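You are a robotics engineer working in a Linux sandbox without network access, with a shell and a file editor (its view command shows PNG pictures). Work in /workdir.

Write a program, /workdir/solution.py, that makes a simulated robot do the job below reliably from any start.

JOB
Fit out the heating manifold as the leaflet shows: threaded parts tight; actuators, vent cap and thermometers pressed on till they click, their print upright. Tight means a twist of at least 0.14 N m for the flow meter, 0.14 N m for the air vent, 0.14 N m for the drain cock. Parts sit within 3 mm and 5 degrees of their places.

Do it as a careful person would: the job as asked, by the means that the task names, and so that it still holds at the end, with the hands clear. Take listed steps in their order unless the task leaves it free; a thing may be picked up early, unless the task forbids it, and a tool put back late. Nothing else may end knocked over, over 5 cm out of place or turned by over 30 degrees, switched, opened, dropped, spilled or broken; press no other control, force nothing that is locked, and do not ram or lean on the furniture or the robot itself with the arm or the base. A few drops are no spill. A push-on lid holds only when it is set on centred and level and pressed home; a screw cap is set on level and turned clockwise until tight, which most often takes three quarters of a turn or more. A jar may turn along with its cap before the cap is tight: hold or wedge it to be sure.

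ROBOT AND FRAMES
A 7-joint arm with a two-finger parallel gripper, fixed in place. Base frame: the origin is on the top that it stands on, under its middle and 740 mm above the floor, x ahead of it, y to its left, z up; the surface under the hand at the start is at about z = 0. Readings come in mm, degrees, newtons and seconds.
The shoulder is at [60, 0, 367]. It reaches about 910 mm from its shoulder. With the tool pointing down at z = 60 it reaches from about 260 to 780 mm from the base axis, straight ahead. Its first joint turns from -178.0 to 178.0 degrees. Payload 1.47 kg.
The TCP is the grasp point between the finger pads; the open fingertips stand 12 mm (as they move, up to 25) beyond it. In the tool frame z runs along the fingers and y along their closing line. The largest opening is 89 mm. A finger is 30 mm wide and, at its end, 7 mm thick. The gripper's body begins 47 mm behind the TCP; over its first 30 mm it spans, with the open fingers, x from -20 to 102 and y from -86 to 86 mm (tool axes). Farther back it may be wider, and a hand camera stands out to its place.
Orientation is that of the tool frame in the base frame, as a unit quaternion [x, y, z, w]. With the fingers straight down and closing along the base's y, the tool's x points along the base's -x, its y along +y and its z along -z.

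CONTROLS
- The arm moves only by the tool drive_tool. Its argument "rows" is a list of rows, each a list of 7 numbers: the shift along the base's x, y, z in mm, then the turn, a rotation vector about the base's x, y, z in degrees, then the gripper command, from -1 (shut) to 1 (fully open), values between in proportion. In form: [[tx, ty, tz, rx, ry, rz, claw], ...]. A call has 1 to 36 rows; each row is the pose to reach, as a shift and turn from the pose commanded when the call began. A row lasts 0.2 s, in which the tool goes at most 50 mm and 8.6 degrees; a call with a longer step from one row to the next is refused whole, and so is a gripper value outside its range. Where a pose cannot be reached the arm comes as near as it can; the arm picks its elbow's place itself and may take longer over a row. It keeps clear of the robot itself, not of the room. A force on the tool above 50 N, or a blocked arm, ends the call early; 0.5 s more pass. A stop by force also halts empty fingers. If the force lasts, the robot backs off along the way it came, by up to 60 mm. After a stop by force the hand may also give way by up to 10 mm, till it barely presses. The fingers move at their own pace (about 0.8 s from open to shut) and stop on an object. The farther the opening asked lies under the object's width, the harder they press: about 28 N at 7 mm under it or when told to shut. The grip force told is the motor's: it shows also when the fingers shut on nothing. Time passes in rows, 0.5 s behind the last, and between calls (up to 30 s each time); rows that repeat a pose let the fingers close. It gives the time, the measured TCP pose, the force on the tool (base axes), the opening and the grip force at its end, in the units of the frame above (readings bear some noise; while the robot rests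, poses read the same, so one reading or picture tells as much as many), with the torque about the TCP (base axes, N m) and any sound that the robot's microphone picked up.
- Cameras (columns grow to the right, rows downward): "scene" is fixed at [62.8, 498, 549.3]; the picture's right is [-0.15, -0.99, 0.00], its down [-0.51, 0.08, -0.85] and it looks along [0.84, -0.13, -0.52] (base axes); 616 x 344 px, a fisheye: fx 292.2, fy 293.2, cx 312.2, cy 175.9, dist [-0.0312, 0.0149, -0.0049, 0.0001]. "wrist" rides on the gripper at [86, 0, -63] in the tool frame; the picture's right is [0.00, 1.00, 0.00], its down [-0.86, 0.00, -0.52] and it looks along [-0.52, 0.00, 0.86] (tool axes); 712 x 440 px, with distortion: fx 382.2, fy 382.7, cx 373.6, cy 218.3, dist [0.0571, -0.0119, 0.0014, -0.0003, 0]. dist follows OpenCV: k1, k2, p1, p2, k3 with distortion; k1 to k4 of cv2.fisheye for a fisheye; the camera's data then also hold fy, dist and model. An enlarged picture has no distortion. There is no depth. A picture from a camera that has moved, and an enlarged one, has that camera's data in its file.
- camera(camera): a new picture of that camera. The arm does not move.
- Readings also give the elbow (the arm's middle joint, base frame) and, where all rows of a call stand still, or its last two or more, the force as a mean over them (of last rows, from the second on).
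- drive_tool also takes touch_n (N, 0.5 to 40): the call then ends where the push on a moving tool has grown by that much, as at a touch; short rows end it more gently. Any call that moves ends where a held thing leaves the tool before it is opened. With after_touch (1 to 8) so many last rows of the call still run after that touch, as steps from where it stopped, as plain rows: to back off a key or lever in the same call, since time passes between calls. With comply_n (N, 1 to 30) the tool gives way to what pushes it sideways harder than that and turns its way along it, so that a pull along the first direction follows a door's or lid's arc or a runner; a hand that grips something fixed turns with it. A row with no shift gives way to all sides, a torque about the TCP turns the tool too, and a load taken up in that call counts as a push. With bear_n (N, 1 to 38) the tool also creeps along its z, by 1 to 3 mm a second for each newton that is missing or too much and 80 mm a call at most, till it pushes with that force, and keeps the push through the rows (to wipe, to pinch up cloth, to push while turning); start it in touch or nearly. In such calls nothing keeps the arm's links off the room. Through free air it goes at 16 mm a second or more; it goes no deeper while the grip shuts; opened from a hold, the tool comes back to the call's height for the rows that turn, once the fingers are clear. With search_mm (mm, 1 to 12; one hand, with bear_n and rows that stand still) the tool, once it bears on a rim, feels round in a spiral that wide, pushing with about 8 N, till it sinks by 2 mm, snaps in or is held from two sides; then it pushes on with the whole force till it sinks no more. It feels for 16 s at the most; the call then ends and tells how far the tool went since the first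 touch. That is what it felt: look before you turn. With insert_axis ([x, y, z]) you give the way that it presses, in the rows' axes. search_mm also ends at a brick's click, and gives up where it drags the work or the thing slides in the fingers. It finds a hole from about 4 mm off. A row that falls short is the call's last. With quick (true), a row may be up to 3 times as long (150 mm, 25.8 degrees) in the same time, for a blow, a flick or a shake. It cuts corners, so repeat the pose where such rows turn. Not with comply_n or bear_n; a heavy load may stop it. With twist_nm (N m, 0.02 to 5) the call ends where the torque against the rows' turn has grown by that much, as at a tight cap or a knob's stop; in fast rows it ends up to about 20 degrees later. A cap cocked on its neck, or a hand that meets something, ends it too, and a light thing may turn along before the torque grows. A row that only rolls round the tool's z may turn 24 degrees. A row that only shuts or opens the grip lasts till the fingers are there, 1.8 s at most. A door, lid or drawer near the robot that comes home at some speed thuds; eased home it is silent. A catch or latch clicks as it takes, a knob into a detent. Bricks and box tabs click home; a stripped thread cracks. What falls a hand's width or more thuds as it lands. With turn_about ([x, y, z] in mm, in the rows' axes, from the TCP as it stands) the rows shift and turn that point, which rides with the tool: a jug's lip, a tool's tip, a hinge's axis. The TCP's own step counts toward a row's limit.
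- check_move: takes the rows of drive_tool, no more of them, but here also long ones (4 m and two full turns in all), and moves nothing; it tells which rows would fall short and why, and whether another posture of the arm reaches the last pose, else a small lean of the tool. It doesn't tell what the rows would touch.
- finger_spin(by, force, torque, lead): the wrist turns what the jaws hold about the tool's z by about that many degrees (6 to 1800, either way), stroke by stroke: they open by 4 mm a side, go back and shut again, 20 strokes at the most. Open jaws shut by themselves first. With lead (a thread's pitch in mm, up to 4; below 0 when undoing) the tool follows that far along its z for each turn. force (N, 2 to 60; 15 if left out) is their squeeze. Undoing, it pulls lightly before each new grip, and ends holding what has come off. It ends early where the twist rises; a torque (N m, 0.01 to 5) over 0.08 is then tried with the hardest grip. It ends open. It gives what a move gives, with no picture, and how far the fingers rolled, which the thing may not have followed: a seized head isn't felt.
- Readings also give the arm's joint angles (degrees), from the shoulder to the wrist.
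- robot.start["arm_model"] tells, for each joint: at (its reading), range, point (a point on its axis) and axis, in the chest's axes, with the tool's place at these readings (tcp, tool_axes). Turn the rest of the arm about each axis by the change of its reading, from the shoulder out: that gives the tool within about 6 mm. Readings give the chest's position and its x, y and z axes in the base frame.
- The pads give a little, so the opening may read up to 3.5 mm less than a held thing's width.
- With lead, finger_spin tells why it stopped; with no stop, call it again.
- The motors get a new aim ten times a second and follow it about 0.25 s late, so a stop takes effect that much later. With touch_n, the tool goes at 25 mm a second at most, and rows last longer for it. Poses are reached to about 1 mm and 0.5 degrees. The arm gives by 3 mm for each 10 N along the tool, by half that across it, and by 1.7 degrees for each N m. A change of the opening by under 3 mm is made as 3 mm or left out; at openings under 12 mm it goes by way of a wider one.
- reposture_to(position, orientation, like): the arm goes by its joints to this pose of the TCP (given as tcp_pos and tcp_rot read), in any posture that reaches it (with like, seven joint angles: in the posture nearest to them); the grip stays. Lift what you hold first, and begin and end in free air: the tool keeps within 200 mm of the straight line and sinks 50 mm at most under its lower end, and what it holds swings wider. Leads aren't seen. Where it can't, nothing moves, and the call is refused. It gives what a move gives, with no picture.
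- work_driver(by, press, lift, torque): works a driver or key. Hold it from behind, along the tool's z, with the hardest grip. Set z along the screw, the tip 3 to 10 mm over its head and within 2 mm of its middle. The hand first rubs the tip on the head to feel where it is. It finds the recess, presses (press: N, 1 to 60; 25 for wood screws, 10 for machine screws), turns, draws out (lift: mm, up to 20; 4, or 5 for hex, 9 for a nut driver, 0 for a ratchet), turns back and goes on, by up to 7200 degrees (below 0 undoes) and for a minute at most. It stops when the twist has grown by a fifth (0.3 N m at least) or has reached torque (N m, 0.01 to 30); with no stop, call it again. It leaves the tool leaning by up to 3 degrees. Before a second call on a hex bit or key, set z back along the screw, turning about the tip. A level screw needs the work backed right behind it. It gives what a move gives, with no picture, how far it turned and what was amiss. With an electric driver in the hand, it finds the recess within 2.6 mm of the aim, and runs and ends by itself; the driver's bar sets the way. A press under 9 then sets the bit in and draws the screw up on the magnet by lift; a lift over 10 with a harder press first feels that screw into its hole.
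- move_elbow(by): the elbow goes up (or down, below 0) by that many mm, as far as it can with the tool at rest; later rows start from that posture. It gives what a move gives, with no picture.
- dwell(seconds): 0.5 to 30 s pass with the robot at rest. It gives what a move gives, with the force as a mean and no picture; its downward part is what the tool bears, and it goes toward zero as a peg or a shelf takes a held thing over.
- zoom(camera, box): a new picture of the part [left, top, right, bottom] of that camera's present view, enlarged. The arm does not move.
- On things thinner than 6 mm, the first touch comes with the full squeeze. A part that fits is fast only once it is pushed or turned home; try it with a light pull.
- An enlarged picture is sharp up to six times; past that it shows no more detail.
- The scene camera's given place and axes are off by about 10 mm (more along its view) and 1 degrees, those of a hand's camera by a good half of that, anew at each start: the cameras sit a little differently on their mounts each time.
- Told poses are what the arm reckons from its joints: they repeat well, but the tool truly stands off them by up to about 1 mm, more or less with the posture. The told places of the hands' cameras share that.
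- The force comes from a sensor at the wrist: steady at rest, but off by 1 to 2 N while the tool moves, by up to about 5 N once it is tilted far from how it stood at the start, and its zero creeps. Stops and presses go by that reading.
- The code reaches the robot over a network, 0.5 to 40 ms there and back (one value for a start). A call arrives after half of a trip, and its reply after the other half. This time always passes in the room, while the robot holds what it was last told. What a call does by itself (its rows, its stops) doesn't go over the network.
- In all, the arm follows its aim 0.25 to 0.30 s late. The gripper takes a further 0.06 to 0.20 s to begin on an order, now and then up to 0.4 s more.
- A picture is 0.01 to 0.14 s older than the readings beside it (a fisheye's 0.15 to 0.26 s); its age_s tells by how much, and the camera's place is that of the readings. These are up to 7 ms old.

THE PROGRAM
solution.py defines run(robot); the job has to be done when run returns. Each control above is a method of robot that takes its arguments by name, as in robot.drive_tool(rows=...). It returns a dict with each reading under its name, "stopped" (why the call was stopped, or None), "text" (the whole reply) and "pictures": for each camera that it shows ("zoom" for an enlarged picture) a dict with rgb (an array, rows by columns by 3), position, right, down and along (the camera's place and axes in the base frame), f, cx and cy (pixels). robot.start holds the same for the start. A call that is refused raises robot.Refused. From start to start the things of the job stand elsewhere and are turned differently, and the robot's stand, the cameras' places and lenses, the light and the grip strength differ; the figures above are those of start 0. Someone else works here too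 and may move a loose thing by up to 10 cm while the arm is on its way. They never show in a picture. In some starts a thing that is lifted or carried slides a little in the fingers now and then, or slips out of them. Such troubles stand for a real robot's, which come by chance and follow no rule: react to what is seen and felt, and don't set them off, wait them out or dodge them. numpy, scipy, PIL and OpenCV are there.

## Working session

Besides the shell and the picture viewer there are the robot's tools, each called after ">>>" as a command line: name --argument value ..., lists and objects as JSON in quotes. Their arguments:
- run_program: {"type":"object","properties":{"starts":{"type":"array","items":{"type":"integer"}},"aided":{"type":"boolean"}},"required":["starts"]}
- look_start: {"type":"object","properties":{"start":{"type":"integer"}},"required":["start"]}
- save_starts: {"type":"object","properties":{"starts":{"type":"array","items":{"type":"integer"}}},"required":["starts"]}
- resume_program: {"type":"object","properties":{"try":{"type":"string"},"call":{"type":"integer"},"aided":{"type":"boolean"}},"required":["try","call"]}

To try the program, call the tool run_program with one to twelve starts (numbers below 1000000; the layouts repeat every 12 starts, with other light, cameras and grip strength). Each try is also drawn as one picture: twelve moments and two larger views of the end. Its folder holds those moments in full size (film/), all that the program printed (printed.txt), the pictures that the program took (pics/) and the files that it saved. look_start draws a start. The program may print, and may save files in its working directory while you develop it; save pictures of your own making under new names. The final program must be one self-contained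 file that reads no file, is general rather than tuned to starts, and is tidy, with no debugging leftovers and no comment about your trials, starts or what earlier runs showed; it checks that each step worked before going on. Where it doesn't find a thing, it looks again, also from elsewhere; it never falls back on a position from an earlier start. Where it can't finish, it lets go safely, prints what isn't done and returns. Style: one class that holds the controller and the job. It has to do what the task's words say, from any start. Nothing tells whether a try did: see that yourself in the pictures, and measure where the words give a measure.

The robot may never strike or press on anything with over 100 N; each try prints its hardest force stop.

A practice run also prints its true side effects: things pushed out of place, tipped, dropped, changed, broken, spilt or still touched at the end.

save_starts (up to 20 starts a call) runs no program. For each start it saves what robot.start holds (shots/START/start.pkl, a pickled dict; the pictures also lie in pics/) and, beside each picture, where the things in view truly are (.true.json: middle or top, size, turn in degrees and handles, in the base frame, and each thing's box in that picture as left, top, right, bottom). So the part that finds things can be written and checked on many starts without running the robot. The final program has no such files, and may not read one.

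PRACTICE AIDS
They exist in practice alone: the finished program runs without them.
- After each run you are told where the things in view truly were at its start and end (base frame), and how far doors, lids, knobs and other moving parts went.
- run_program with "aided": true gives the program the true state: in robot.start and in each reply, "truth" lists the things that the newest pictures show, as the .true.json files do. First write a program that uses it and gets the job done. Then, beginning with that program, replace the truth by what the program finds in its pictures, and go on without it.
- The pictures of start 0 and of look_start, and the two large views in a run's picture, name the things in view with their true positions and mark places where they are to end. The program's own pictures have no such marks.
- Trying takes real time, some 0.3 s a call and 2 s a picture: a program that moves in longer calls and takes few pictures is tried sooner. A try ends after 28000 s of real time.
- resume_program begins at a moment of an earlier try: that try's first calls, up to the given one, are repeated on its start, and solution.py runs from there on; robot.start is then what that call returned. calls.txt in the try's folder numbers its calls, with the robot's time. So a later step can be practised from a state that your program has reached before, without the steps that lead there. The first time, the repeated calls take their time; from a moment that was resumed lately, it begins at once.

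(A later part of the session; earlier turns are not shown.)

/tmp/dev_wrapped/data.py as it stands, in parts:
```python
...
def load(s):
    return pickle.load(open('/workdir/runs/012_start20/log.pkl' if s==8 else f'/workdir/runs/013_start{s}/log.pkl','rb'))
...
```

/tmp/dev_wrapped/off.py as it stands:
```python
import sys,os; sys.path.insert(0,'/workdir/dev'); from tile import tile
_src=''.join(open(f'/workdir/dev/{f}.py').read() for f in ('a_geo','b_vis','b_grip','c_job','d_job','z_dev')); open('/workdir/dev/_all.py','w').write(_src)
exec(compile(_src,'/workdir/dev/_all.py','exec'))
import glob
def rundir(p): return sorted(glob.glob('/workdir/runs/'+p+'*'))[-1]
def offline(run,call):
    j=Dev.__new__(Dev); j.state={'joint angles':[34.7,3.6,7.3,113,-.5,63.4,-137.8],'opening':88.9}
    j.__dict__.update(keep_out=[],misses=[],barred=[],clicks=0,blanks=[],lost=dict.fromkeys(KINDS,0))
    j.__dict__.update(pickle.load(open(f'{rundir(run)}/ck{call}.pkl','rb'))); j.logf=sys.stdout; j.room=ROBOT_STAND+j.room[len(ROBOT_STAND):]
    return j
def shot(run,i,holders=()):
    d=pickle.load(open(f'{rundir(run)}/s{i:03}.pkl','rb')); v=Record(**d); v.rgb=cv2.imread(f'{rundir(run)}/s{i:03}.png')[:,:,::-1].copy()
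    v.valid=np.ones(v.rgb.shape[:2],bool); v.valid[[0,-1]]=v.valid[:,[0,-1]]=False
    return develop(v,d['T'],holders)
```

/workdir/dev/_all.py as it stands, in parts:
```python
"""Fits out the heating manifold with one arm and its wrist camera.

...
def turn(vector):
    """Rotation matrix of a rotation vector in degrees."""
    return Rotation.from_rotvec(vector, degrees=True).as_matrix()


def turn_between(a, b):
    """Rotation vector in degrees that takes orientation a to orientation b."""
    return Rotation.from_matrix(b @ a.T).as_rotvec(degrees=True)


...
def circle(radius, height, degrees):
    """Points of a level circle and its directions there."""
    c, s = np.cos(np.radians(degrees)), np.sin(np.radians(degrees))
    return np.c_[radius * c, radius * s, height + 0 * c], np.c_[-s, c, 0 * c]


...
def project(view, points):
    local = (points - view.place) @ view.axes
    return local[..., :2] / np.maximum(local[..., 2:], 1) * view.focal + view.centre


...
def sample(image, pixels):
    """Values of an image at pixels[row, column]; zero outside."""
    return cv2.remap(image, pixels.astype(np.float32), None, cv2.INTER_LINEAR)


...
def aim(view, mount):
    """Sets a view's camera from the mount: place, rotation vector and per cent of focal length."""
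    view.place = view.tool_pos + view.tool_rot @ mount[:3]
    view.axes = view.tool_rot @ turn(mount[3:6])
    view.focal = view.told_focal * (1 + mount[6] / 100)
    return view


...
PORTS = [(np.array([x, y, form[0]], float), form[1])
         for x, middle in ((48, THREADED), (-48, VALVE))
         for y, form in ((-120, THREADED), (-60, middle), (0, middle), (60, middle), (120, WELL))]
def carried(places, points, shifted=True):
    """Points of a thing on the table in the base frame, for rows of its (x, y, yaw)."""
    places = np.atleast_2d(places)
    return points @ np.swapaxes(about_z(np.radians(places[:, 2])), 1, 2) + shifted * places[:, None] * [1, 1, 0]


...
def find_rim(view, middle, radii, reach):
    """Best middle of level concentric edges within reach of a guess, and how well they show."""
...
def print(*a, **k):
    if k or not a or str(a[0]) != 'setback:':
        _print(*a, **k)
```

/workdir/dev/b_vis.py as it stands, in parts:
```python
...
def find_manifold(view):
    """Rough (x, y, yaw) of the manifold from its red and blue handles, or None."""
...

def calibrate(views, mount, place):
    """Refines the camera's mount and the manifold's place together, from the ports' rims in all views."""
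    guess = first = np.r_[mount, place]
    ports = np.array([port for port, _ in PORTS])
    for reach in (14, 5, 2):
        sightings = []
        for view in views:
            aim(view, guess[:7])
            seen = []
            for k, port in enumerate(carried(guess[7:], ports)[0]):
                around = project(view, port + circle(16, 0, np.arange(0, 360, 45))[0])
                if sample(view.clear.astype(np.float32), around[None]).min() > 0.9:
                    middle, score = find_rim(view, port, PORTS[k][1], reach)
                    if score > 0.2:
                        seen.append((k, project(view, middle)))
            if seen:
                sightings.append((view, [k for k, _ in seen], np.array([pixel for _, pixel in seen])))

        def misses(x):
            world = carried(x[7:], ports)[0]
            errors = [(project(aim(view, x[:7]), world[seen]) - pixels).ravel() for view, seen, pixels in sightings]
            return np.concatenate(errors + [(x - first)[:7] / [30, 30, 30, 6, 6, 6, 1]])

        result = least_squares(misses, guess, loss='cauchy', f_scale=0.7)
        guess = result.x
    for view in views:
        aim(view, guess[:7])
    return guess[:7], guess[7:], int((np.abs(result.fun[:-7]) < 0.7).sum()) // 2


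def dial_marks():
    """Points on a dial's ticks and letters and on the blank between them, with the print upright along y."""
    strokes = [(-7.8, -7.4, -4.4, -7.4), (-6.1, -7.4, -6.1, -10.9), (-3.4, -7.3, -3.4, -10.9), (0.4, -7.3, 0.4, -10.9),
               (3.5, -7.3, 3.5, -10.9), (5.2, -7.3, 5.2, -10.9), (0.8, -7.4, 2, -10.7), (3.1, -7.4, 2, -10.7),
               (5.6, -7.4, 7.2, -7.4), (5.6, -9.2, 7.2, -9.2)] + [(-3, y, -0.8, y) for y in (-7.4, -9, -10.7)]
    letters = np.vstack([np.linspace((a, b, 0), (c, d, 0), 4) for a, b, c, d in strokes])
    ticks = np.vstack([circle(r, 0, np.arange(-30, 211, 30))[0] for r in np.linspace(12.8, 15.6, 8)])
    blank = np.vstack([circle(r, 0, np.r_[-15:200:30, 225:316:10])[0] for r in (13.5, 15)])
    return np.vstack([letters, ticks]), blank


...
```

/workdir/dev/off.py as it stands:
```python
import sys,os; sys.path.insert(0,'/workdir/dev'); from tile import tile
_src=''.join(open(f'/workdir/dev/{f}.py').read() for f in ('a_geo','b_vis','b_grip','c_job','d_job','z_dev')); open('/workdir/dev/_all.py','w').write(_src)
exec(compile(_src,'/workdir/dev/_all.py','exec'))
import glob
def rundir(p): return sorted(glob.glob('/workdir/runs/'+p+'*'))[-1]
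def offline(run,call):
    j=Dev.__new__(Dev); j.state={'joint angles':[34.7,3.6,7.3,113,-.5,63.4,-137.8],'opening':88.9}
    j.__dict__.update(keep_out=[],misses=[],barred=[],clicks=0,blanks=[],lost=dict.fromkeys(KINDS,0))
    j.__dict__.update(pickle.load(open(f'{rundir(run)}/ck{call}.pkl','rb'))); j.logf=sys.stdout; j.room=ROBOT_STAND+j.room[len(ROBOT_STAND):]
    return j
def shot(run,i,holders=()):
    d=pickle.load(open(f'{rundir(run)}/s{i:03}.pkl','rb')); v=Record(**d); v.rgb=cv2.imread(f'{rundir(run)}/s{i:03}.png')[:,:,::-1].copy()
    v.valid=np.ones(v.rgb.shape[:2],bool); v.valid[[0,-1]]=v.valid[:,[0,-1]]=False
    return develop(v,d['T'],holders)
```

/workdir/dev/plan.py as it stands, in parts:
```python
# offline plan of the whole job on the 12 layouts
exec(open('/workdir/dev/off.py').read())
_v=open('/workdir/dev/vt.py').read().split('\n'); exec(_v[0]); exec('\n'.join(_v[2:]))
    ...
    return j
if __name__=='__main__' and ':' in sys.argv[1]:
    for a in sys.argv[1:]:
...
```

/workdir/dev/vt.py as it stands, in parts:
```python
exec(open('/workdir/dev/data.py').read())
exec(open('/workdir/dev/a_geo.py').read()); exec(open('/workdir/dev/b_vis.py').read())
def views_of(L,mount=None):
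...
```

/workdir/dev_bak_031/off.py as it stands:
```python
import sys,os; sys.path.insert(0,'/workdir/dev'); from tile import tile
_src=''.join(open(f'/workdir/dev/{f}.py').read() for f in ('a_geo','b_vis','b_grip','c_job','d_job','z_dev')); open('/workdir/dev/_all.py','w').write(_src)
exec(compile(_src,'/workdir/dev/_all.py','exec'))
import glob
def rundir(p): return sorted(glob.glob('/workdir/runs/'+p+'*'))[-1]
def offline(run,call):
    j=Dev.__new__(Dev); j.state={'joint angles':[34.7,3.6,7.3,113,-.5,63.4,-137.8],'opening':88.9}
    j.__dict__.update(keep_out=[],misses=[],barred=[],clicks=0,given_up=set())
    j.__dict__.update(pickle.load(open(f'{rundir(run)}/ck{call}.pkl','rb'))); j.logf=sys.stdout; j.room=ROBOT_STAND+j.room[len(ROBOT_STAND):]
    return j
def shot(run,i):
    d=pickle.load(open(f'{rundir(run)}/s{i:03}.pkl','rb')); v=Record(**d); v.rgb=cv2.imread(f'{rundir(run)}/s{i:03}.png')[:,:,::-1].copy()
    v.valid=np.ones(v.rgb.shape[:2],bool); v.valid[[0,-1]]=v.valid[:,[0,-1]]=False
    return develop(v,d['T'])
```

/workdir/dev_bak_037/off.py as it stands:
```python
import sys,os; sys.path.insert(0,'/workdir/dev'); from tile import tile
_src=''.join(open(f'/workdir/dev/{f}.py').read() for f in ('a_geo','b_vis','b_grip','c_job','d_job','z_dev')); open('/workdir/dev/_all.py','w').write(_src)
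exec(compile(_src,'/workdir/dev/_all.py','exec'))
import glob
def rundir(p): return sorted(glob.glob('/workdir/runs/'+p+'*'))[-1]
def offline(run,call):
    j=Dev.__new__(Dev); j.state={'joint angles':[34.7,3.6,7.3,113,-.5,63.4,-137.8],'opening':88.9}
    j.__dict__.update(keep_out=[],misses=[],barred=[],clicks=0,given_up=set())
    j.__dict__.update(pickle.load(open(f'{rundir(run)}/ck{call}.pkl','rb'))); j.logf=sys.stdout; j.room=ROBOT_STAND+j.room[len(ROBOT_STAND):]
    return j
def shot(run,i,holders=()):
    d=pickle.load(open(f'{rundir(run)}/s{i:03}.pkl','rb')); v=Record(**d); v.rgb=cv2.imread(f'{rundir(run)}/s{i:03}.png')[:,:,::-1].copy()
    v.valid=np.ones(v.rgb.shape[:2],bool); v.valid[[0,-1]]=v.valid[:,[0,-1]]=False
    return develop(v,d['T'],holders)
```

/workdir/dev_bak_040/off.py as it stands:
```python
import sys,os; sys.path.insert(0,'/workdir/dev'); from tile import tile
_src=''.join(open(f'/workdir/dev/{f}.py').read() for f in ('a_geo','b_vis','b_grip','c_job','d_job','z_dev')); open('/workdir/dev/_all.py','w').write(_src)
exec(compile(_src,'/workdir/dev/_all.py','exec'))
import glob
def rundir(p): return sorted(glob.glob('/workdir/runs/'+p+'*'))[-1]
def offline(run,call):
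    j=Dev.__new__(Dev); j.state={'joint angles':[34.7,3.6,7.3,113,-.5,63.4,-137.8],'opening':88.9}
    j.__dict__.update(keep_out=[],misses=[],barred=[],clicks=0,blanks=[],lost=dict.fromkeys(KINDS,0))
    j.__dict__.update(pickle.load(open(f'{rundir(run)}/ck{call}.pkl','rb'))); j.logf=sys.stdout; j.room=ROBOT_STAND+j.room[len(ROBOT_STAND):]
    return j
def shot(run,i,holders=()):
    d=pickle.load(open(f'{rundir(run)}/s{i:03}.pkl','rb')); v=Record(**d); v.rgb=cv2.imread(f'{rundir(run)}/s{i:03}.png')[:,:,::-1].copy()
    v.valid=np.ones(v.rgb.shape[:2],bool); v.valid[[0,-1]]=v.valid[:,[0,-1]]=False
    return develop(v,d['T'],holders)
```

```bash
cd /workdir; grep MANIFOLD runs/046_start109/log.txt; grep -n "drive" runs/045_start109/log.txt | head -12 | cut -c1-190; echo; for r in 040_start25 040_start14 040_start29 043_start116; do n=$(grep -n "CHECK.*vent cap" runs/$r/log.txt | head -1 | cut -d: -f1); m=$(tail -n +$n runs/$r/log.txt | grep -n "set_in" | head -1 | cut -d: -f1); echo $r; tail -n +$((n+m)) runs/$r/log.txt | grep -v "^CHECK" | awk '/repos/{last=$0;next} {if(last){print last; last=""}; print; if(++k>=4) exit}' | cut -c1-170; done
```

```text
MANIFOLD [259.68, -117.68, -44.49] [ 209.8 -236.9   68. ] [309.5   1.6  74. ] [82.01, -5.19, -57.86, -25.35, -24.14, 87.3, 0.13]
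7:625 t=1350 drive {'touch_n': 3, 'n': 10, 'last': [0.0, 0.0, -28.0, 0.0, 0.0, 0.0, -1.0]} p [ 211.  -236.8  153.3] F [-0.2, 0.2, 0.8] T [-0.02, -0.01, 0.01] w 14.7 g 27.5 | stopped in row 6
8:626 t=1351 drive {'n': 1, 'last': [0.0, 0.0, -2.0, 0.0, 0.0, 0.0, -1.0]} p [ 211.1 -236.9  153.3] F [-1.3, 1.8, 6.2] T [0.05, 0.02, 0.01] w 14.7 g 28.2 |  
9:627 t=1352 drive {'n': 1, 'last': [-0.1, 0.2, -2.0, 0.0, 0.0, 0.0, -1.0]} p [ 211.2 -237.1  153.3] F [-0.6, 3.5, 11.0] T [0.07, 0.04, -0.01] w 14.7 g 27.7 |  
10:628 t=1353 drive {'n': 1, 'last': [-0.0, 0.3, -1.1, 0.0, 0.0, 0.0, -1.0]} p [ 211.3 -237.2  153.3] F [-2.5, 2.5, 13.3] T [0.07, 0.14, 0.0] w 14.7 g 27.9 |  
11:629 t=1353 drive {'n': 1, 'last': [-0.2, 0.2, -0.7, 0.0, 0.0, 0.0, -1.0]} p [ 211.5 -237.4  153.2] F [-2.9, 3.6, 15.3] T [0.05, 0.14, 0.01] w 14.7 g 27.9 |  
12:630 t=1354 drive {'n': 1, 'last': [0.4, -0.7, 5.2, 0.0, 0.0, 0.0, -1.0]} p [ 210.5 -236.8  152.6] F [-0.8, 0.4, 0.4] T [-0.06, -0.1, 0.01] w 14.7 g 27.9 |  
17:632 t=1356 drive {'touch_n': 4, 'n': 5, 'last': [-4.5, 0.0, 0.0, 0.0, 0.0, 0.0, -1.0]} p [ 206.7 -236.9  152.9] F [-0.5, 0.0, 0.8] T [-0.05, -0.09, 0.01] w 14.7 g 27.5 |  
18:633 t=1358 drive {'touch_n': 4, 'n': 9, 'last': [8.3, 0.1, -0.3, 0.0, 0.0, 0.0, -1.0]} p [ 210.7 -236.6  152.9] F [-0.5, 0.0, 0.8] T [-0.03, -0.03, 0.01] w 14.7 g 27.8 | stopped in row 8:
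19:634 t=1358 drive {'n': 1, 'last': [-0.2, -0.2, -0.3, 0.0, 0.0, 0.0, -1.0]} p [ 210.6 -236.5  152.8] F [-0.5, -0.2, 0.9] T [-0.01, -0.04, 0.01] w 14.7 g 27.7 |  
21:635 t=1360 drive {'touch_n': 5, 'n': 5, 'last': [-0.1, -0.8, 13.1, 0.2, 0.0, 0.0, -1.0]} p [ 210.3 -238.2  165.5] F [-0.3, 0.5, 0.5] T [-0.06, -0.02, 0.0] w 14.7 g 27.6 |  
22:636 t=1361 drive {'touch_n': 8, 'n': 2, 'last': [0.2, 3.4, 0.4, -0.1, -0.4, 0.0, -1.0]} p [ 210.3 -234.1  166.3] F [-0.5, 0.1, 0.4] T [0.0, -0.06, 0.01] w 14.7 g 27.4 |  
23:637 t=1363 drive {'touch_n': 3, 'n': 10, 'last': [0.2, -0.7, -28.4, 0.1, 0.1, 0.0, -1.0]} p [ 210.6 -234.7  153. ] F [-0.7, 0.1, 0.7] T [-0.02, -0.1, 0.01] w 14.7 g 28.4 | stopped in row 

040_start25
636 t=1181 repos [-56 -18  -2 166  -1  32  33] p [ 207.7 -237.4  164.3] F [0.1, -0.1, 0.4] T [0.0, 0.02, 0.0] w 14.8 g 27.5 |  
638 t=1182 drive {'n': 1, 'last': [0.6, -0.1, 0.1, -0.3, 0.0, 0.1, -1.0]} p [ 208.7 -236.6  164.2] F [0.0, -0.4, 0.2] T [0.05, 0.01, 0.01] w 14.8 g 27.7 |  
639 t=1184 drive {'touch_n': 3, 'n': 10, 'last': [-0.4, -0.9, -27.8, 0.5, -0.0, -0.0, -1.0]} p [ 208.8 -237.8  149.3] F [-0.3, 0.1, 0.3] T [0.01, -0.01, 0.01] w 14.8 g 27
640 t=1184 drive {'n': 1, 'last': [0.0, 0.0, -2.0, 0.0, 0.0, 0.0, -1.0]} p [ 208.7 -237.7  149. ] F [-1.5, 2.2, 5.6] T [0.1, 0.03, 0.01] w 14.8 g 27.7 |  
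641 t=1185 drive {'n': 1, 'last': [-0.1, 0.2, -2.0, 0.0, 0.0, 0.0, -1.0]} p [ 208.4 -237.   145.5] F [-0.4, 0.5, 0.6] T [0.04, 0.03, 0.01] w 14.8 g 28.0 |  
040_start14
682 t=1229 repos [ 18 -22   0 169   0  32   2] p [312.4  80.3 163.7] F [1.2, 0.4, -0.2] T [-0.05, 0.2, 0.0] w 15.2 g 27.9 |  
684 t=1230 drive {'n': 1, 'last': [0.3, -0.5, 0.4, -0.1, -0.1, -0.1, -1.0]} p [313.2  78.9 164.5] F [0.6, 0.4, 0.0] T [-0.07, 0.11, -0.01] w 15.2 g 27.1 |  
685 t=1232 drive {'touch_n': 3, 'n': 10, 'last': [-0.5, 0.9, -28.4, 0.1, 0.2, -0.2, -1.0]} p [312.4  79.4 148.4] F [0.8, 1.0, 0.3] T [-0.03, 0.18, 0.01] w 15.2 g 28.1 | s
686 t=1232 drive {'n': 1, 'last': [0.0, 0.0, -2.0, 0.0, 0.0, 0.0, -1.0]} p [312.5  79.5 146.6] F [1.1, 0.8, 0.1] T [-0.04, 0.2, 0.0] w 15.2 g 27.6 |  
687 t=1233 drive {'n': 1, 'last': [0.0, -0.0, -2.0, 0.0, 0.0, 0.0, -1.0]} p [312.3  79.4 144.3] F [1.2, 0.3, -0.1] T [-0.02, 0.2, 0.0] w 15.2 g 27.7 |  
040_start29
643 t=1172 repos [-15 -13  -3 162  -1  32  -3] p [350.4 -95.1 165.2] F [-0.4, 0.3, 0.3] T [-0.05, -0.05, -0.01] w 15.2 g 27.7 |  
645 t=1174 drive {'n': 1, 'last': [-0.5, -0.3, -0.6, -0.2, -0.1, -0.1, -1.0]} p [349.4 -96.3 164.3] F [-0.3, 0.2, 0.2] T [-0.05, -0.03, -0.01] w 15.2 g 28.0 |  
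646 t=1176 drive {'touch_n': 3, 'n': 10, 'last': [0.5, 0.9, -27.7, 0.3, -0.0, -0.1, -1.0]} p [350.  -95.4 144.5] F [-0.7, 0.6, 1.7] T [-0.07, -0.04, -0.01] w 15.2 g 27.9 
647 t=1177 drive {'n': 1, 'last': [0.0, 0.0, 0.0, 0.0, 0.0, 0.0, -1.0]} p [350.  -95.4 144.5] F [-0.5, 0.5, 1.1] T [-0.06, -0.04, -0.01] w 15.2 g 27.4 |  
648 t=1178 drive {'touch_n': 4, 'n': 5, 'last': [-1.2, -4.3, 0.0, 0.0, 0.0, 0.0, -1.0]} p [349.6 -95.6 144.5] F [-0.1, 0.9, 0.5] T [-0.03, -0.03, -0.01] w 15.2 g 27.9 | s
043_start116
758 t=1312 repos [ 13 -22  -4 166  -4  51  -3] p [268.3  29.9 167.2] F [-0.1, 0.7, 0.2] T [-0.12, -0.07, 0.03] w 15.1 g 27.1 |  
760 t=1313 drive {'n': 1, 'last': [-0.6, 0.3, 0.1, 0.0, -0.1, 0.2, -1.0]} p [268.2  30.  167.2] F [-0.1, 0.6, 0.2] T [-0.1, -0.07, 0.03] w 15.1 g 28.9 |  
761 t=1315 drive {'touch_n': 3, 'n': 10, 'last': [-0.5, 0.2, -27.9, 0.1, -0.1, 0.0, -1.0]} p [267.4  30.7 152. ] F [-0.3, 0.2, 0.2] T [-0.04, -0.09, 0.01] w 15.1 g 28.2 |
762 t=1315 drive {'n': 1, 'last': [0.0, 0.0, -2.0, 0.0, 0.0, 0.0, -1.0]} p [267.4  30.7 151.7] F [-2.4, 0.1, 6.3] T [-0.03, 0.04, 0.01] w 15.1 g 28.0 |  
763 t=1316 drive {'n': 1, 'last': [-0.2, -0.0, -2.0, 0.0, 0.0, 0.0, -1.0]} p [267.4  30.7 147.7] F [-0.2, 0.4, -0.3] T [-0.07, -0.04, 0.01] w 15.1 g 27.7 |  
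```

```bash
cd /workdir; cat > dev/cal4.py <<'EOF'
exec(open('/workdir/dev/off.py').read())
TRUE={0:(400.22,24.04,-45),5:(400.22,24.04,-45),1:(258.8,-117.38,-45),2:(266,200,0),4:(266,200,0),9:(266,200,0),11:(266,200,0),3:(266,100,0),7:(266,100,0),10:(266,100,0),6:(266,150,0),8:(216,150,0)}
ports=np.array([p for p,_ in PORTS])
def collect(d,most=99):
    F=sorted(glob.glob(d+'/ck*.pkl'),key=lambda f:int(f.split('ck')[-1][:-4]))
    c=pickle.load(open(F[0],'rb')); S=[]; run=os.path.basename(d)
    for i in range(1,min(c['shots'],most)+1):
        v=shot(run,i); aim(v,c['mount']); seen=[]
        for k,port in enumerate(carried(c['manifold'],ports)[0]):
            around=project(v,port+circle(16,0,np.arange(0,360,45))[0])
            if sample(v.clear.astype(np.float32),around[None]).min()>0.9:
                m,s=find_rim(v,port,PORTS[k][1],3)
                if s>0.2: seen.append((k,project(v,m)))
        if seen: S.append((Record(tool_pos=v.tool_pos,tool_rot=v.tool_rot,told_focal=v.told_focal,centre=v.centre),[k for k,_ in seen],np.array([p for _,p in seen])))
    return dict(run=run,S=S,x=np.r_[c['mount'],c['manifold']],true=np.array(TRUE[int(d.split('start')[1])%12],float))
if __name__=='__main__':
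    D=[]
    for d in sorted(glob.glob('/workdir/runs/0[34]*')):
        if glob.glob(d+'/ck*.pkl') and os.path.exists(d+'/s001.pkl'):
            try: D.append(collect(d,12))
            except Exception as e: print(d,repr(e))
    pickle.dump(D,open('/workdir/dev/sight.pkl','wb')); print(len(D),[len(x['S']) for x in D])
EOF
OMP_NUM_THREADS=1 python3 dev/cal4.py 2>&1 | tail -5
cat > dev/t.py <<'EOF'
__name__='t'; exec(open('/workdir/dev/cal4.py').read())
D=pickle.load(open('/workdir/dev/sight.pkl','rb'))
def err(x,t): return np.linalg.norm(carried(x[7:10],ports)[0]-carried(t,ports)[0],axis=1).max()
def plain(d,scale):
    def f(x):
        w=carried(x[7:],ports)[0]
        return np.concatenate([(project(aim(v,x[:7]),w[s])-p).ravel() for v,s,p in d['S']]+[(x-d['x'])[:7]/[30,30,30,6,6,6,1]])
    return least_squares(f,d['x'],loss='cauchy',f_scale=scale).x
def nuis(d,sp,sr):
    n=len(d['S'])
    def f(x):
        w=carried(x[7:10],ports)[0]; e=x[10:].reshape(n,6); out=[]
        for (v,s,p),k in zip(d['S'],e):
            u=aim(Record(tool_pos=v.tool_pos+k[:3]*sp,tool_rot=turn(k[3:]*sr)@v.tool_rot,told_focal=v.told_focal,centre=v.centre),x[:7])
            r=(project(u,w[s])-p).ravel()/0.3; out.append(r/np.sqrt(1+(r/2.5)**2))
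        return np.concatenate(out+[e.ravel(),(x[:7]-d['x'][:7])/[30,30,30,6,6,6,1]])
    return least_squares(f,np.r_[d['x'],np.zeros(6*n)],max_nfev=12).x
for nm,fn in [('now',lambda d:d['x']),('c0.7',lambda d:plain(d,.7)),('c3',lambda d:plain(d,3)),('n.5/.1',lambda d:nuis(d,.5,.1)),('n.5/.03',lambda d:nuis(d,.5,.03)),('n.3/.2',lambda d:nuis(d,.3,.2))]:
    X=[fn(d) for d in D]; E=np.array([err(x,d['true']) for x,d in zip(X,D)]); Yw=np.array([x[9]-d['true'][2] for x,d in zip(X,D)])
    print(nm,'rms %.2f max %.2f yaw mean %.2f sd %.2f'%(np.sqrt((E**2).mean()),E.max(),Yw.mean(),Yw.std()),E,flush=True)
EOF
OMP_NUM_THREADS=1 python3 dev/t.py
```

```text
24 [12, 11, 12, 12, 12, 12, 11, 11, 12, 12, 12, 12, 12, 12, 11, 12, 12, 11, 12, 12, 12, 11, 11, 12]
now rms 1.06 max 2.19 yaw mean 0.11 sd 0.13 [0.5 0.6 0.7 1.1 1.4 0.9 0.3 1.4 1.5 0.6 0.5 2.2 0.6 0.8 0.4 0.6 0.7 1.3 0.6 1.  0.6 1.2 1.  2.1]
c0.7 rms 1.02 max 2.16 yaw mean 0.13 sd 0.13 [0.6 0.6 0.5 0.6 1.6 0.7 0.5 1.5 1.3 0.6 0.6 2.2 0.5 0.8 0.4 0.6 0.5 1.3 0.6 1.1 0.6 1.2 0.9 2.1]
c3 rms 1.04 max 2.03 yaw mean 0.16 sd 0.11 [0.6 0.8 0.6 0.7 1.6 0.8 0.5 1.5 1.2 0.7 0.8 2.  0.4 0.8 0.6 0.5 0.5 1.4 0.6 1.3 0.7 1.3 0.9 2. ]
n.5/.1 rms 0.90 max 1.74 yaw mean 0.08 sd 0.11 [0.3 0.5 0.6 0.4 1.5 0.7 0.2 1.4 0.7 0.7 0.4 1.7 0.5 0.4 0.6 0.6 0.6 1.2 0.6 0.8 0.6 1.2 0.9 1.7]
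n.5/.03 rms 1.08 max 2.58 yaw mean 0.13 sd 0.13 [0.6 0.5 0.6 0.6 1.6 0.8 0.1 1.6 0.8 0.7 0.5 2.6 0.5 0.4 0.7 0.6 0.5 1.6 0.6 0.8 0.7 1.5 1.2 1.9]
n.3/.2 rms 0.80 max 1.46 yaw mean -0.00 sd 0.10 [0.2 0.7 0.8 0.3 1.3 0.7 0.4 1.2 0.5 0.5 0.5 1.4 0.7 0.3 0.6 0.9 0.8 1.1 0.7 0.8 0.5 0.5 0.4 1.5]
```

```bash
cd /workdir; sed -i "s/^for nm,fn in \[.*/for nm,fn in [(f'n{a}\/{b}',lambda d,a=a,b=b:nuis(d,a,b)) for a,b in ((.15,.2),(.3,.4),(.15,.5),(.05,.3))]:/" dev/t.py; cat >> dev/t.py <<'EOF'
d=D[-1]; x=nuis(d,.3,.2); print(x[:10]); print(np.round(x[10:].reshape(-1,6)*[.3,.3,.3,.2,.2,.2],2).tolist()); print([(v.tool_pos.round().tolist(),len(s)) for v,s,p in d['S']])
EOF
time OMP_NUM_THREADS=1 python3 dev/t.py
```

```text
n0.15/0.2 rms 0.78 max 1.45 yaw mean 0.01 sd 0.10 [0.3 0.6 0.6 0.2 1.2 0.7 0.3 1.2 0.4 0.5 0.5 1.4 0.6 0.3 0.5 1.  0.8 1.  0.7 0.7 0.6 0.7 0.5 1.4]
n0.3/0.4 rms 1.03 max 2.06 yaw mean -0.12 sd 0.14 [0.8 1.1 1.3 0.4 1.2 1.1 0.7 1.5 0.3 0.7 0.7 1.3 0.8 0.7 0.7 1.  2.1 1.5 0.8 1.1 0.6 0.8 0.3 1.2]
n0.15/0.5 rms 0.97 max 2.07 yaw mean -0.07 sd 0.16 [0.9 1.1 1.1 0.4 1.2 1.3 0.4 1.1 0.3 0.4 0.7 1.3 0.7 0.6 0.6 1.  2.1 1.4 0.8 1.  0.7 0.4 0.7 1.2]
n0.05/0.3 rms 0.80 max 1.31 yaw mean 0.00 sd 0.12 [0.6 0.6 0.7 0.3 1.2 0.9 0.2 1.2 0.3 0.4 0.6 1.1 0.6 0.2 0.6 1.  1.1 1.1 0.8 0.7 0.7 0.7 0.6 1.3]
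[  81.2   -4.6  -57.6  -25.2  -24.1   87.6   -0.   259.8 -117.7  -44.8]
[[0.01, -0.09, 0.02, -0.2, -0.07, 0.02], [-0.04, -0.14, -0.08, -0.19, -0.1, 0.02], [-0.02, -0.02, 0.03, -0.14, 0.06, -0.07], [0.02, 0.05, 0.06, 0.11, -0.05, 0.06], [-0.01, -0.09, 0.2, -0.08, 0.14, -0.04], [-0.06, -0.15, -0.02, -0.36, 0.09, -0.18], [0.05, 0.02, -0.12, 0.06, -0.07, -0.03], [-0.0, 0.05, 0.01, 0.04, -0.01, 0.01], [0.08, 0.12, 0.02, 0.06, -0.01, 0.07], [-0.1, 0.08, 0.2, -0.07, 0.05, 0.0], [0.15, 0.08, -0.08, -0.03, 0.17, 0.09], [-0.07, 0.1, -0.15, 0.04, 0.1, 0.02]]
[([322.0, 261.0, 400.0], 3), ([418.0, 95.0, 400.0], 9), ([340.0, -93.0, 370.0], 10), ([233.0, -196.0, 370.0], 10), ([320.0, -179.0, 369.0], 10), ([236.0, -42.0, 369.0], 10), ([260.0, -199.0, 208.0], 9), ([304.0, -152.0, 208.0], 9), ([259.0, -186.0, 208.0], 5), ([292.0, -140.0, 208.0], 7), ([243.0, -196.0, 208.0], 7), ([293.0, -159.0, 208.0], 9)]
real	0m33.228s
user	0m33.153s
sys	0m0.064s
```

```bash
cd /workdir; cp -r dev dev_bak_046; python3 - <<'EOF'
p='dev/b_vis.py'; s=open(p).read()
old=s[s.index("def calibrate(views, mount, place):"):s.index("def dial_marks():")]
new='''def calibrate(views, mount, place):
    """Refines the camera's mount and the manifold's place together, from the ports' rims in all views.

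    The hand points a little off its told orientation, differently in each view.
    """
    guess = first = np.r_[mount, place, np.zeros(3 * len(views))]
    stiffness = np.r_[1 / np.array([30, 30, 30, 6, 6, 6, 1]), 0, 0, 0, np.full(3 * len(views), 1.3)]

    def ports(x, k):
        """Where the ports seem to be in a view."""
        hand = aim(views[k], x[:7]).tool_pos
        world = carried(x[7:10], np.array([port for port, _ in PORTS]))[0]
        return hand + (world - hand) @ turn(x[10:].reshape(-1, 3)[k])

    def misses(x, sightings):
        errors = [(project(views[k], ports(x, k)[list(seen)]) - list(seen.values())).ravel()
                  for k, seen in enumerate(sightings) if seen]
        return np.concatenate([(x - first) * stiffness] + errors)

    for reach in (14, 5, 2):
        sightings = [{} for _ in views]
        for k, view in enumerate(views):
            for number, port in enumerate(ports(guess, k)):
                around = project(view, port + circle(16, 0, np.arange(0, 360, 45))[0])
                if sample(view.clear.astype(np.float32), around[None]).min() > 0.9:
                    middle, score = find_rim(view, port, PORTS[number][1], reach)
                    if score > 0.2:
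                        sightings[k][number] = project(view, middle)
        result = least_squares(misses, guess, loss='cauchy', f_scale=0.7, max_nfev=40, args=[sightings])
        guess = result.x
    for view in views:
        aim(view, guess[:7])
    return guess[:7], guess[7:10], int((np.abs(result.fun[len(guess):]) < 0.7).sum()) // 2


'''
s=s.replace(old,new); open(p,'w').write(s)
EOF
cat > dev/t.py <<'EOF'
__name__='t'; exec(open('/workdir/dev/cal4.py').read())
def err(x,t): return np.linalg.norm(carried(x,ports)[0]-carried(t,ports)[0],axis=1).max()
E=[]
for d in sorted(glob.glob('/workdir/runs/0[34]*'))[::-1]:
    if glob.glob(d+'/ck*.pkl') and os.path.exists(d+'/s001.pkl'):
        c=pickle.load(open(sorted(glob.glob(d+'/ck*.pkl'),key=lambda f:int(f.split('ck')[-1][:-4]))[0],'rb')); run=os.path.basename(d)
        V=[shot(run,i) for i in range(1,13)]; true=np.array(TRUE[int(d.split('start')[1])%12],float)
        m0=np.r_[86.1,0,-63.1,turn_between(np.eye(3),np.array([[0,1,0],[-.857,0,-.515],[-.515,0,.857]]).T),0]
        for v in V: aim(v,m0)
        t=time.time(); k=next(i for i,v in enumerate(V) if find_manifold(v) is not None); pl=find_manifold(V[k])
        m,pl1,a1=calibrate(V[:k+5],m0,pl); m,pl2,a2=calibrate(V,m,pl1); E.append(err(pl2,true))
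        print(run,round(err(pl,true),1),round(err(pl1,true),1),round(E[-1],1),'was',round(err(c['manifold'],true),1),a1,a2,round(time.time()-t),flush=True)
print(np.sqrt((np.array(E)**2).mean()),max(E))
EOF
OMP_NUM_THREADS=1 python3 dev/t.py
```

```text
046_start109 6.8 2.0 1.4 was 2.1 45 88 3
043_start116 22.7 4.9 1.1 was 1.0 38 81 4
042_start104 7.0 1.1 0.6 was 1.2 49 84 3
040_start29 7.1 0.8 0.7 was 0.6 48 90 4
040_start25 4.7 1.9 0.7 was 1.0 44 90 3
040_start15 10.2 1.1 0.8 was 0.6 58 87 4
040_start14 15.4 2.2 1.1 was 1.3 45 78 4
039_start23 12.9 2.7 1.0 was 0.7 52 81 4
039_start17 9.4 0.7 0.7 was 0.6 46 87 4
038_start12 3.8 1.1 0.6 was 0.4 55 84 4
037_start2 8.6 0.8 0.4 was 0.8 53 78 4
037_start1 9.4 0.3 0.6 was 0.6 45 82 3
036_start16 14.4 3.0 1.3 was 2.2 53 75 5
036_start13 4.3 1.1 0.7 was 0.5 43 83 4
036_start12 4.1 0.8 0.5 was 0.6 42 86 4
035_start9 3.5 1.5 0.6 was 1.5 57 84 4
035_start8 1.7 1.8 1.3 was 1.4 56 87 4
035_start7 5.1 1.2 0.2 was 0.3 58 80 4
035_start4 10.2 1.2 0.8 was 0.9 49 77 4
032_start8 1.7 1.9 1.3 was 1.4 60 88 4
032_start6 5.9 1.2 0.5 was 1.1 58 87 4
032_start10 4.7 1.2 0.8 was 0.7 58 87 4
031_start3 13.9 1.5 1.0 was 0.6 48 88 4
031_start0 12.6 1.8 0.4 was 0.5 34 85 4
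0.8692626088099815 1.4207792739319332
```

```bash
cd /workdir; ls; ls dev; wc -l dev/*.py; cat final; cat m
```

```text
ck29.pkl
dev
dev_bak_031
dev_bak_037
dev_bak_040
dev_bak_046
ev
final
final_v1.py
final_v2.py
lg
m
mk.sh
mont.py
pics
rs
runs
shots
solution.py
start0
tr
v
_all.py
a_geo.py
b_grip.py
b_vis.py
base.py
c_job.py
cal.pkl
cal1.py
cal11.pkl
cal2.py
cal3.py
cal4.py
carry.py
carry_a.pkl
carry_b.pkl
d_job.py
data.py
drops.py
e1.py
e10.py
e11.py
e12.py
e13.py
e2.py
e3.py
e3h.py
e4.py
e5.py
e7.py
e8.py
e9.py
hard
holds.py
ins.py
kin.py
mkcarry.py
mos.py
off.py
plan.py
prof.py
pv.py
sh.py
sight.pkl
t.py
t2.py
t3.py
t4.py
t5.py
t6.py
t8.py
t9.py
tile.py
vt.py
world0.pkl
world1.pkl
world10.pkl
world11.pkl
world2.pkl
world3.pkl
world4.pkl
world5.pkl
world6.pkl
world7.pkl
world8.pkl
world9.pkl
wrap.py
y_run.py
z_dev.py
  2371 dev/_all.py
   225 dev/a_geo.py
   158 dev/b_grip.py
   683 dev/b_vis.py
    49 dev/base.py
   533 dev/c_job.py
    28 dev/cal1.py
    30 dev/cal2.py
    17 dev/cal3.py
    22 dev/cal4.py
    14 dev/carry.py
   644 dev/d_job.py
    12 dev/data.py
     8 dev/drops.py
    22 dev/e1.py
    31 dev/e10.py
    20 dev/e11.py
    25 dev/e12.py
     8 dev/e13.py
    13 dev/e2.py
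    93 dev/e3.py
    81 dev/e3h.py
     7 dev/e4.py
     4 dev/e5.py
    26 dev/e7.py
    47 dev/e8.py
    42 dev/e9.py
    15 dev/holds.py
    20 dev/ins.py
    45 dev/kin.py
    11 dev/mkcarry.py
    16 dev/mos.py
    14 dev/off.py
    99 dev/plan.py
    31 dev/prof.py
     7 dev/pv.py
     4 dev/sh.py
    13 dev/t.py
     6 dev/t2.py
     9 dev/t3.py
    18 dev/t4.py
    21 dev/t5.py
    34 dev/t6.py
    17 dev/t8.py
    10 dev/t9.py
    13 dev/tile.py
    31 dev/vt.py
    24 dev/wrap.py
     4 dev/y_run.py
   128 dev/z_dev.py
  5803 total
#!/bin/bash
cd /workdir; ./mk.sh dev/a_geo.py dev/b_vis.py dev/b_grip.py dev/c_job.py dev/d_job.py dev/y_run.py; python3 -c "import solution"
#!/bin/bash
cd /workdir; ./mk.sh dev/a_geo.py dev/b_vis.py dev/b_grip.py dev/c_job.py dev/d_job.py dev/z_dev.py dev/$1.py; python3 -c "import solution"
```

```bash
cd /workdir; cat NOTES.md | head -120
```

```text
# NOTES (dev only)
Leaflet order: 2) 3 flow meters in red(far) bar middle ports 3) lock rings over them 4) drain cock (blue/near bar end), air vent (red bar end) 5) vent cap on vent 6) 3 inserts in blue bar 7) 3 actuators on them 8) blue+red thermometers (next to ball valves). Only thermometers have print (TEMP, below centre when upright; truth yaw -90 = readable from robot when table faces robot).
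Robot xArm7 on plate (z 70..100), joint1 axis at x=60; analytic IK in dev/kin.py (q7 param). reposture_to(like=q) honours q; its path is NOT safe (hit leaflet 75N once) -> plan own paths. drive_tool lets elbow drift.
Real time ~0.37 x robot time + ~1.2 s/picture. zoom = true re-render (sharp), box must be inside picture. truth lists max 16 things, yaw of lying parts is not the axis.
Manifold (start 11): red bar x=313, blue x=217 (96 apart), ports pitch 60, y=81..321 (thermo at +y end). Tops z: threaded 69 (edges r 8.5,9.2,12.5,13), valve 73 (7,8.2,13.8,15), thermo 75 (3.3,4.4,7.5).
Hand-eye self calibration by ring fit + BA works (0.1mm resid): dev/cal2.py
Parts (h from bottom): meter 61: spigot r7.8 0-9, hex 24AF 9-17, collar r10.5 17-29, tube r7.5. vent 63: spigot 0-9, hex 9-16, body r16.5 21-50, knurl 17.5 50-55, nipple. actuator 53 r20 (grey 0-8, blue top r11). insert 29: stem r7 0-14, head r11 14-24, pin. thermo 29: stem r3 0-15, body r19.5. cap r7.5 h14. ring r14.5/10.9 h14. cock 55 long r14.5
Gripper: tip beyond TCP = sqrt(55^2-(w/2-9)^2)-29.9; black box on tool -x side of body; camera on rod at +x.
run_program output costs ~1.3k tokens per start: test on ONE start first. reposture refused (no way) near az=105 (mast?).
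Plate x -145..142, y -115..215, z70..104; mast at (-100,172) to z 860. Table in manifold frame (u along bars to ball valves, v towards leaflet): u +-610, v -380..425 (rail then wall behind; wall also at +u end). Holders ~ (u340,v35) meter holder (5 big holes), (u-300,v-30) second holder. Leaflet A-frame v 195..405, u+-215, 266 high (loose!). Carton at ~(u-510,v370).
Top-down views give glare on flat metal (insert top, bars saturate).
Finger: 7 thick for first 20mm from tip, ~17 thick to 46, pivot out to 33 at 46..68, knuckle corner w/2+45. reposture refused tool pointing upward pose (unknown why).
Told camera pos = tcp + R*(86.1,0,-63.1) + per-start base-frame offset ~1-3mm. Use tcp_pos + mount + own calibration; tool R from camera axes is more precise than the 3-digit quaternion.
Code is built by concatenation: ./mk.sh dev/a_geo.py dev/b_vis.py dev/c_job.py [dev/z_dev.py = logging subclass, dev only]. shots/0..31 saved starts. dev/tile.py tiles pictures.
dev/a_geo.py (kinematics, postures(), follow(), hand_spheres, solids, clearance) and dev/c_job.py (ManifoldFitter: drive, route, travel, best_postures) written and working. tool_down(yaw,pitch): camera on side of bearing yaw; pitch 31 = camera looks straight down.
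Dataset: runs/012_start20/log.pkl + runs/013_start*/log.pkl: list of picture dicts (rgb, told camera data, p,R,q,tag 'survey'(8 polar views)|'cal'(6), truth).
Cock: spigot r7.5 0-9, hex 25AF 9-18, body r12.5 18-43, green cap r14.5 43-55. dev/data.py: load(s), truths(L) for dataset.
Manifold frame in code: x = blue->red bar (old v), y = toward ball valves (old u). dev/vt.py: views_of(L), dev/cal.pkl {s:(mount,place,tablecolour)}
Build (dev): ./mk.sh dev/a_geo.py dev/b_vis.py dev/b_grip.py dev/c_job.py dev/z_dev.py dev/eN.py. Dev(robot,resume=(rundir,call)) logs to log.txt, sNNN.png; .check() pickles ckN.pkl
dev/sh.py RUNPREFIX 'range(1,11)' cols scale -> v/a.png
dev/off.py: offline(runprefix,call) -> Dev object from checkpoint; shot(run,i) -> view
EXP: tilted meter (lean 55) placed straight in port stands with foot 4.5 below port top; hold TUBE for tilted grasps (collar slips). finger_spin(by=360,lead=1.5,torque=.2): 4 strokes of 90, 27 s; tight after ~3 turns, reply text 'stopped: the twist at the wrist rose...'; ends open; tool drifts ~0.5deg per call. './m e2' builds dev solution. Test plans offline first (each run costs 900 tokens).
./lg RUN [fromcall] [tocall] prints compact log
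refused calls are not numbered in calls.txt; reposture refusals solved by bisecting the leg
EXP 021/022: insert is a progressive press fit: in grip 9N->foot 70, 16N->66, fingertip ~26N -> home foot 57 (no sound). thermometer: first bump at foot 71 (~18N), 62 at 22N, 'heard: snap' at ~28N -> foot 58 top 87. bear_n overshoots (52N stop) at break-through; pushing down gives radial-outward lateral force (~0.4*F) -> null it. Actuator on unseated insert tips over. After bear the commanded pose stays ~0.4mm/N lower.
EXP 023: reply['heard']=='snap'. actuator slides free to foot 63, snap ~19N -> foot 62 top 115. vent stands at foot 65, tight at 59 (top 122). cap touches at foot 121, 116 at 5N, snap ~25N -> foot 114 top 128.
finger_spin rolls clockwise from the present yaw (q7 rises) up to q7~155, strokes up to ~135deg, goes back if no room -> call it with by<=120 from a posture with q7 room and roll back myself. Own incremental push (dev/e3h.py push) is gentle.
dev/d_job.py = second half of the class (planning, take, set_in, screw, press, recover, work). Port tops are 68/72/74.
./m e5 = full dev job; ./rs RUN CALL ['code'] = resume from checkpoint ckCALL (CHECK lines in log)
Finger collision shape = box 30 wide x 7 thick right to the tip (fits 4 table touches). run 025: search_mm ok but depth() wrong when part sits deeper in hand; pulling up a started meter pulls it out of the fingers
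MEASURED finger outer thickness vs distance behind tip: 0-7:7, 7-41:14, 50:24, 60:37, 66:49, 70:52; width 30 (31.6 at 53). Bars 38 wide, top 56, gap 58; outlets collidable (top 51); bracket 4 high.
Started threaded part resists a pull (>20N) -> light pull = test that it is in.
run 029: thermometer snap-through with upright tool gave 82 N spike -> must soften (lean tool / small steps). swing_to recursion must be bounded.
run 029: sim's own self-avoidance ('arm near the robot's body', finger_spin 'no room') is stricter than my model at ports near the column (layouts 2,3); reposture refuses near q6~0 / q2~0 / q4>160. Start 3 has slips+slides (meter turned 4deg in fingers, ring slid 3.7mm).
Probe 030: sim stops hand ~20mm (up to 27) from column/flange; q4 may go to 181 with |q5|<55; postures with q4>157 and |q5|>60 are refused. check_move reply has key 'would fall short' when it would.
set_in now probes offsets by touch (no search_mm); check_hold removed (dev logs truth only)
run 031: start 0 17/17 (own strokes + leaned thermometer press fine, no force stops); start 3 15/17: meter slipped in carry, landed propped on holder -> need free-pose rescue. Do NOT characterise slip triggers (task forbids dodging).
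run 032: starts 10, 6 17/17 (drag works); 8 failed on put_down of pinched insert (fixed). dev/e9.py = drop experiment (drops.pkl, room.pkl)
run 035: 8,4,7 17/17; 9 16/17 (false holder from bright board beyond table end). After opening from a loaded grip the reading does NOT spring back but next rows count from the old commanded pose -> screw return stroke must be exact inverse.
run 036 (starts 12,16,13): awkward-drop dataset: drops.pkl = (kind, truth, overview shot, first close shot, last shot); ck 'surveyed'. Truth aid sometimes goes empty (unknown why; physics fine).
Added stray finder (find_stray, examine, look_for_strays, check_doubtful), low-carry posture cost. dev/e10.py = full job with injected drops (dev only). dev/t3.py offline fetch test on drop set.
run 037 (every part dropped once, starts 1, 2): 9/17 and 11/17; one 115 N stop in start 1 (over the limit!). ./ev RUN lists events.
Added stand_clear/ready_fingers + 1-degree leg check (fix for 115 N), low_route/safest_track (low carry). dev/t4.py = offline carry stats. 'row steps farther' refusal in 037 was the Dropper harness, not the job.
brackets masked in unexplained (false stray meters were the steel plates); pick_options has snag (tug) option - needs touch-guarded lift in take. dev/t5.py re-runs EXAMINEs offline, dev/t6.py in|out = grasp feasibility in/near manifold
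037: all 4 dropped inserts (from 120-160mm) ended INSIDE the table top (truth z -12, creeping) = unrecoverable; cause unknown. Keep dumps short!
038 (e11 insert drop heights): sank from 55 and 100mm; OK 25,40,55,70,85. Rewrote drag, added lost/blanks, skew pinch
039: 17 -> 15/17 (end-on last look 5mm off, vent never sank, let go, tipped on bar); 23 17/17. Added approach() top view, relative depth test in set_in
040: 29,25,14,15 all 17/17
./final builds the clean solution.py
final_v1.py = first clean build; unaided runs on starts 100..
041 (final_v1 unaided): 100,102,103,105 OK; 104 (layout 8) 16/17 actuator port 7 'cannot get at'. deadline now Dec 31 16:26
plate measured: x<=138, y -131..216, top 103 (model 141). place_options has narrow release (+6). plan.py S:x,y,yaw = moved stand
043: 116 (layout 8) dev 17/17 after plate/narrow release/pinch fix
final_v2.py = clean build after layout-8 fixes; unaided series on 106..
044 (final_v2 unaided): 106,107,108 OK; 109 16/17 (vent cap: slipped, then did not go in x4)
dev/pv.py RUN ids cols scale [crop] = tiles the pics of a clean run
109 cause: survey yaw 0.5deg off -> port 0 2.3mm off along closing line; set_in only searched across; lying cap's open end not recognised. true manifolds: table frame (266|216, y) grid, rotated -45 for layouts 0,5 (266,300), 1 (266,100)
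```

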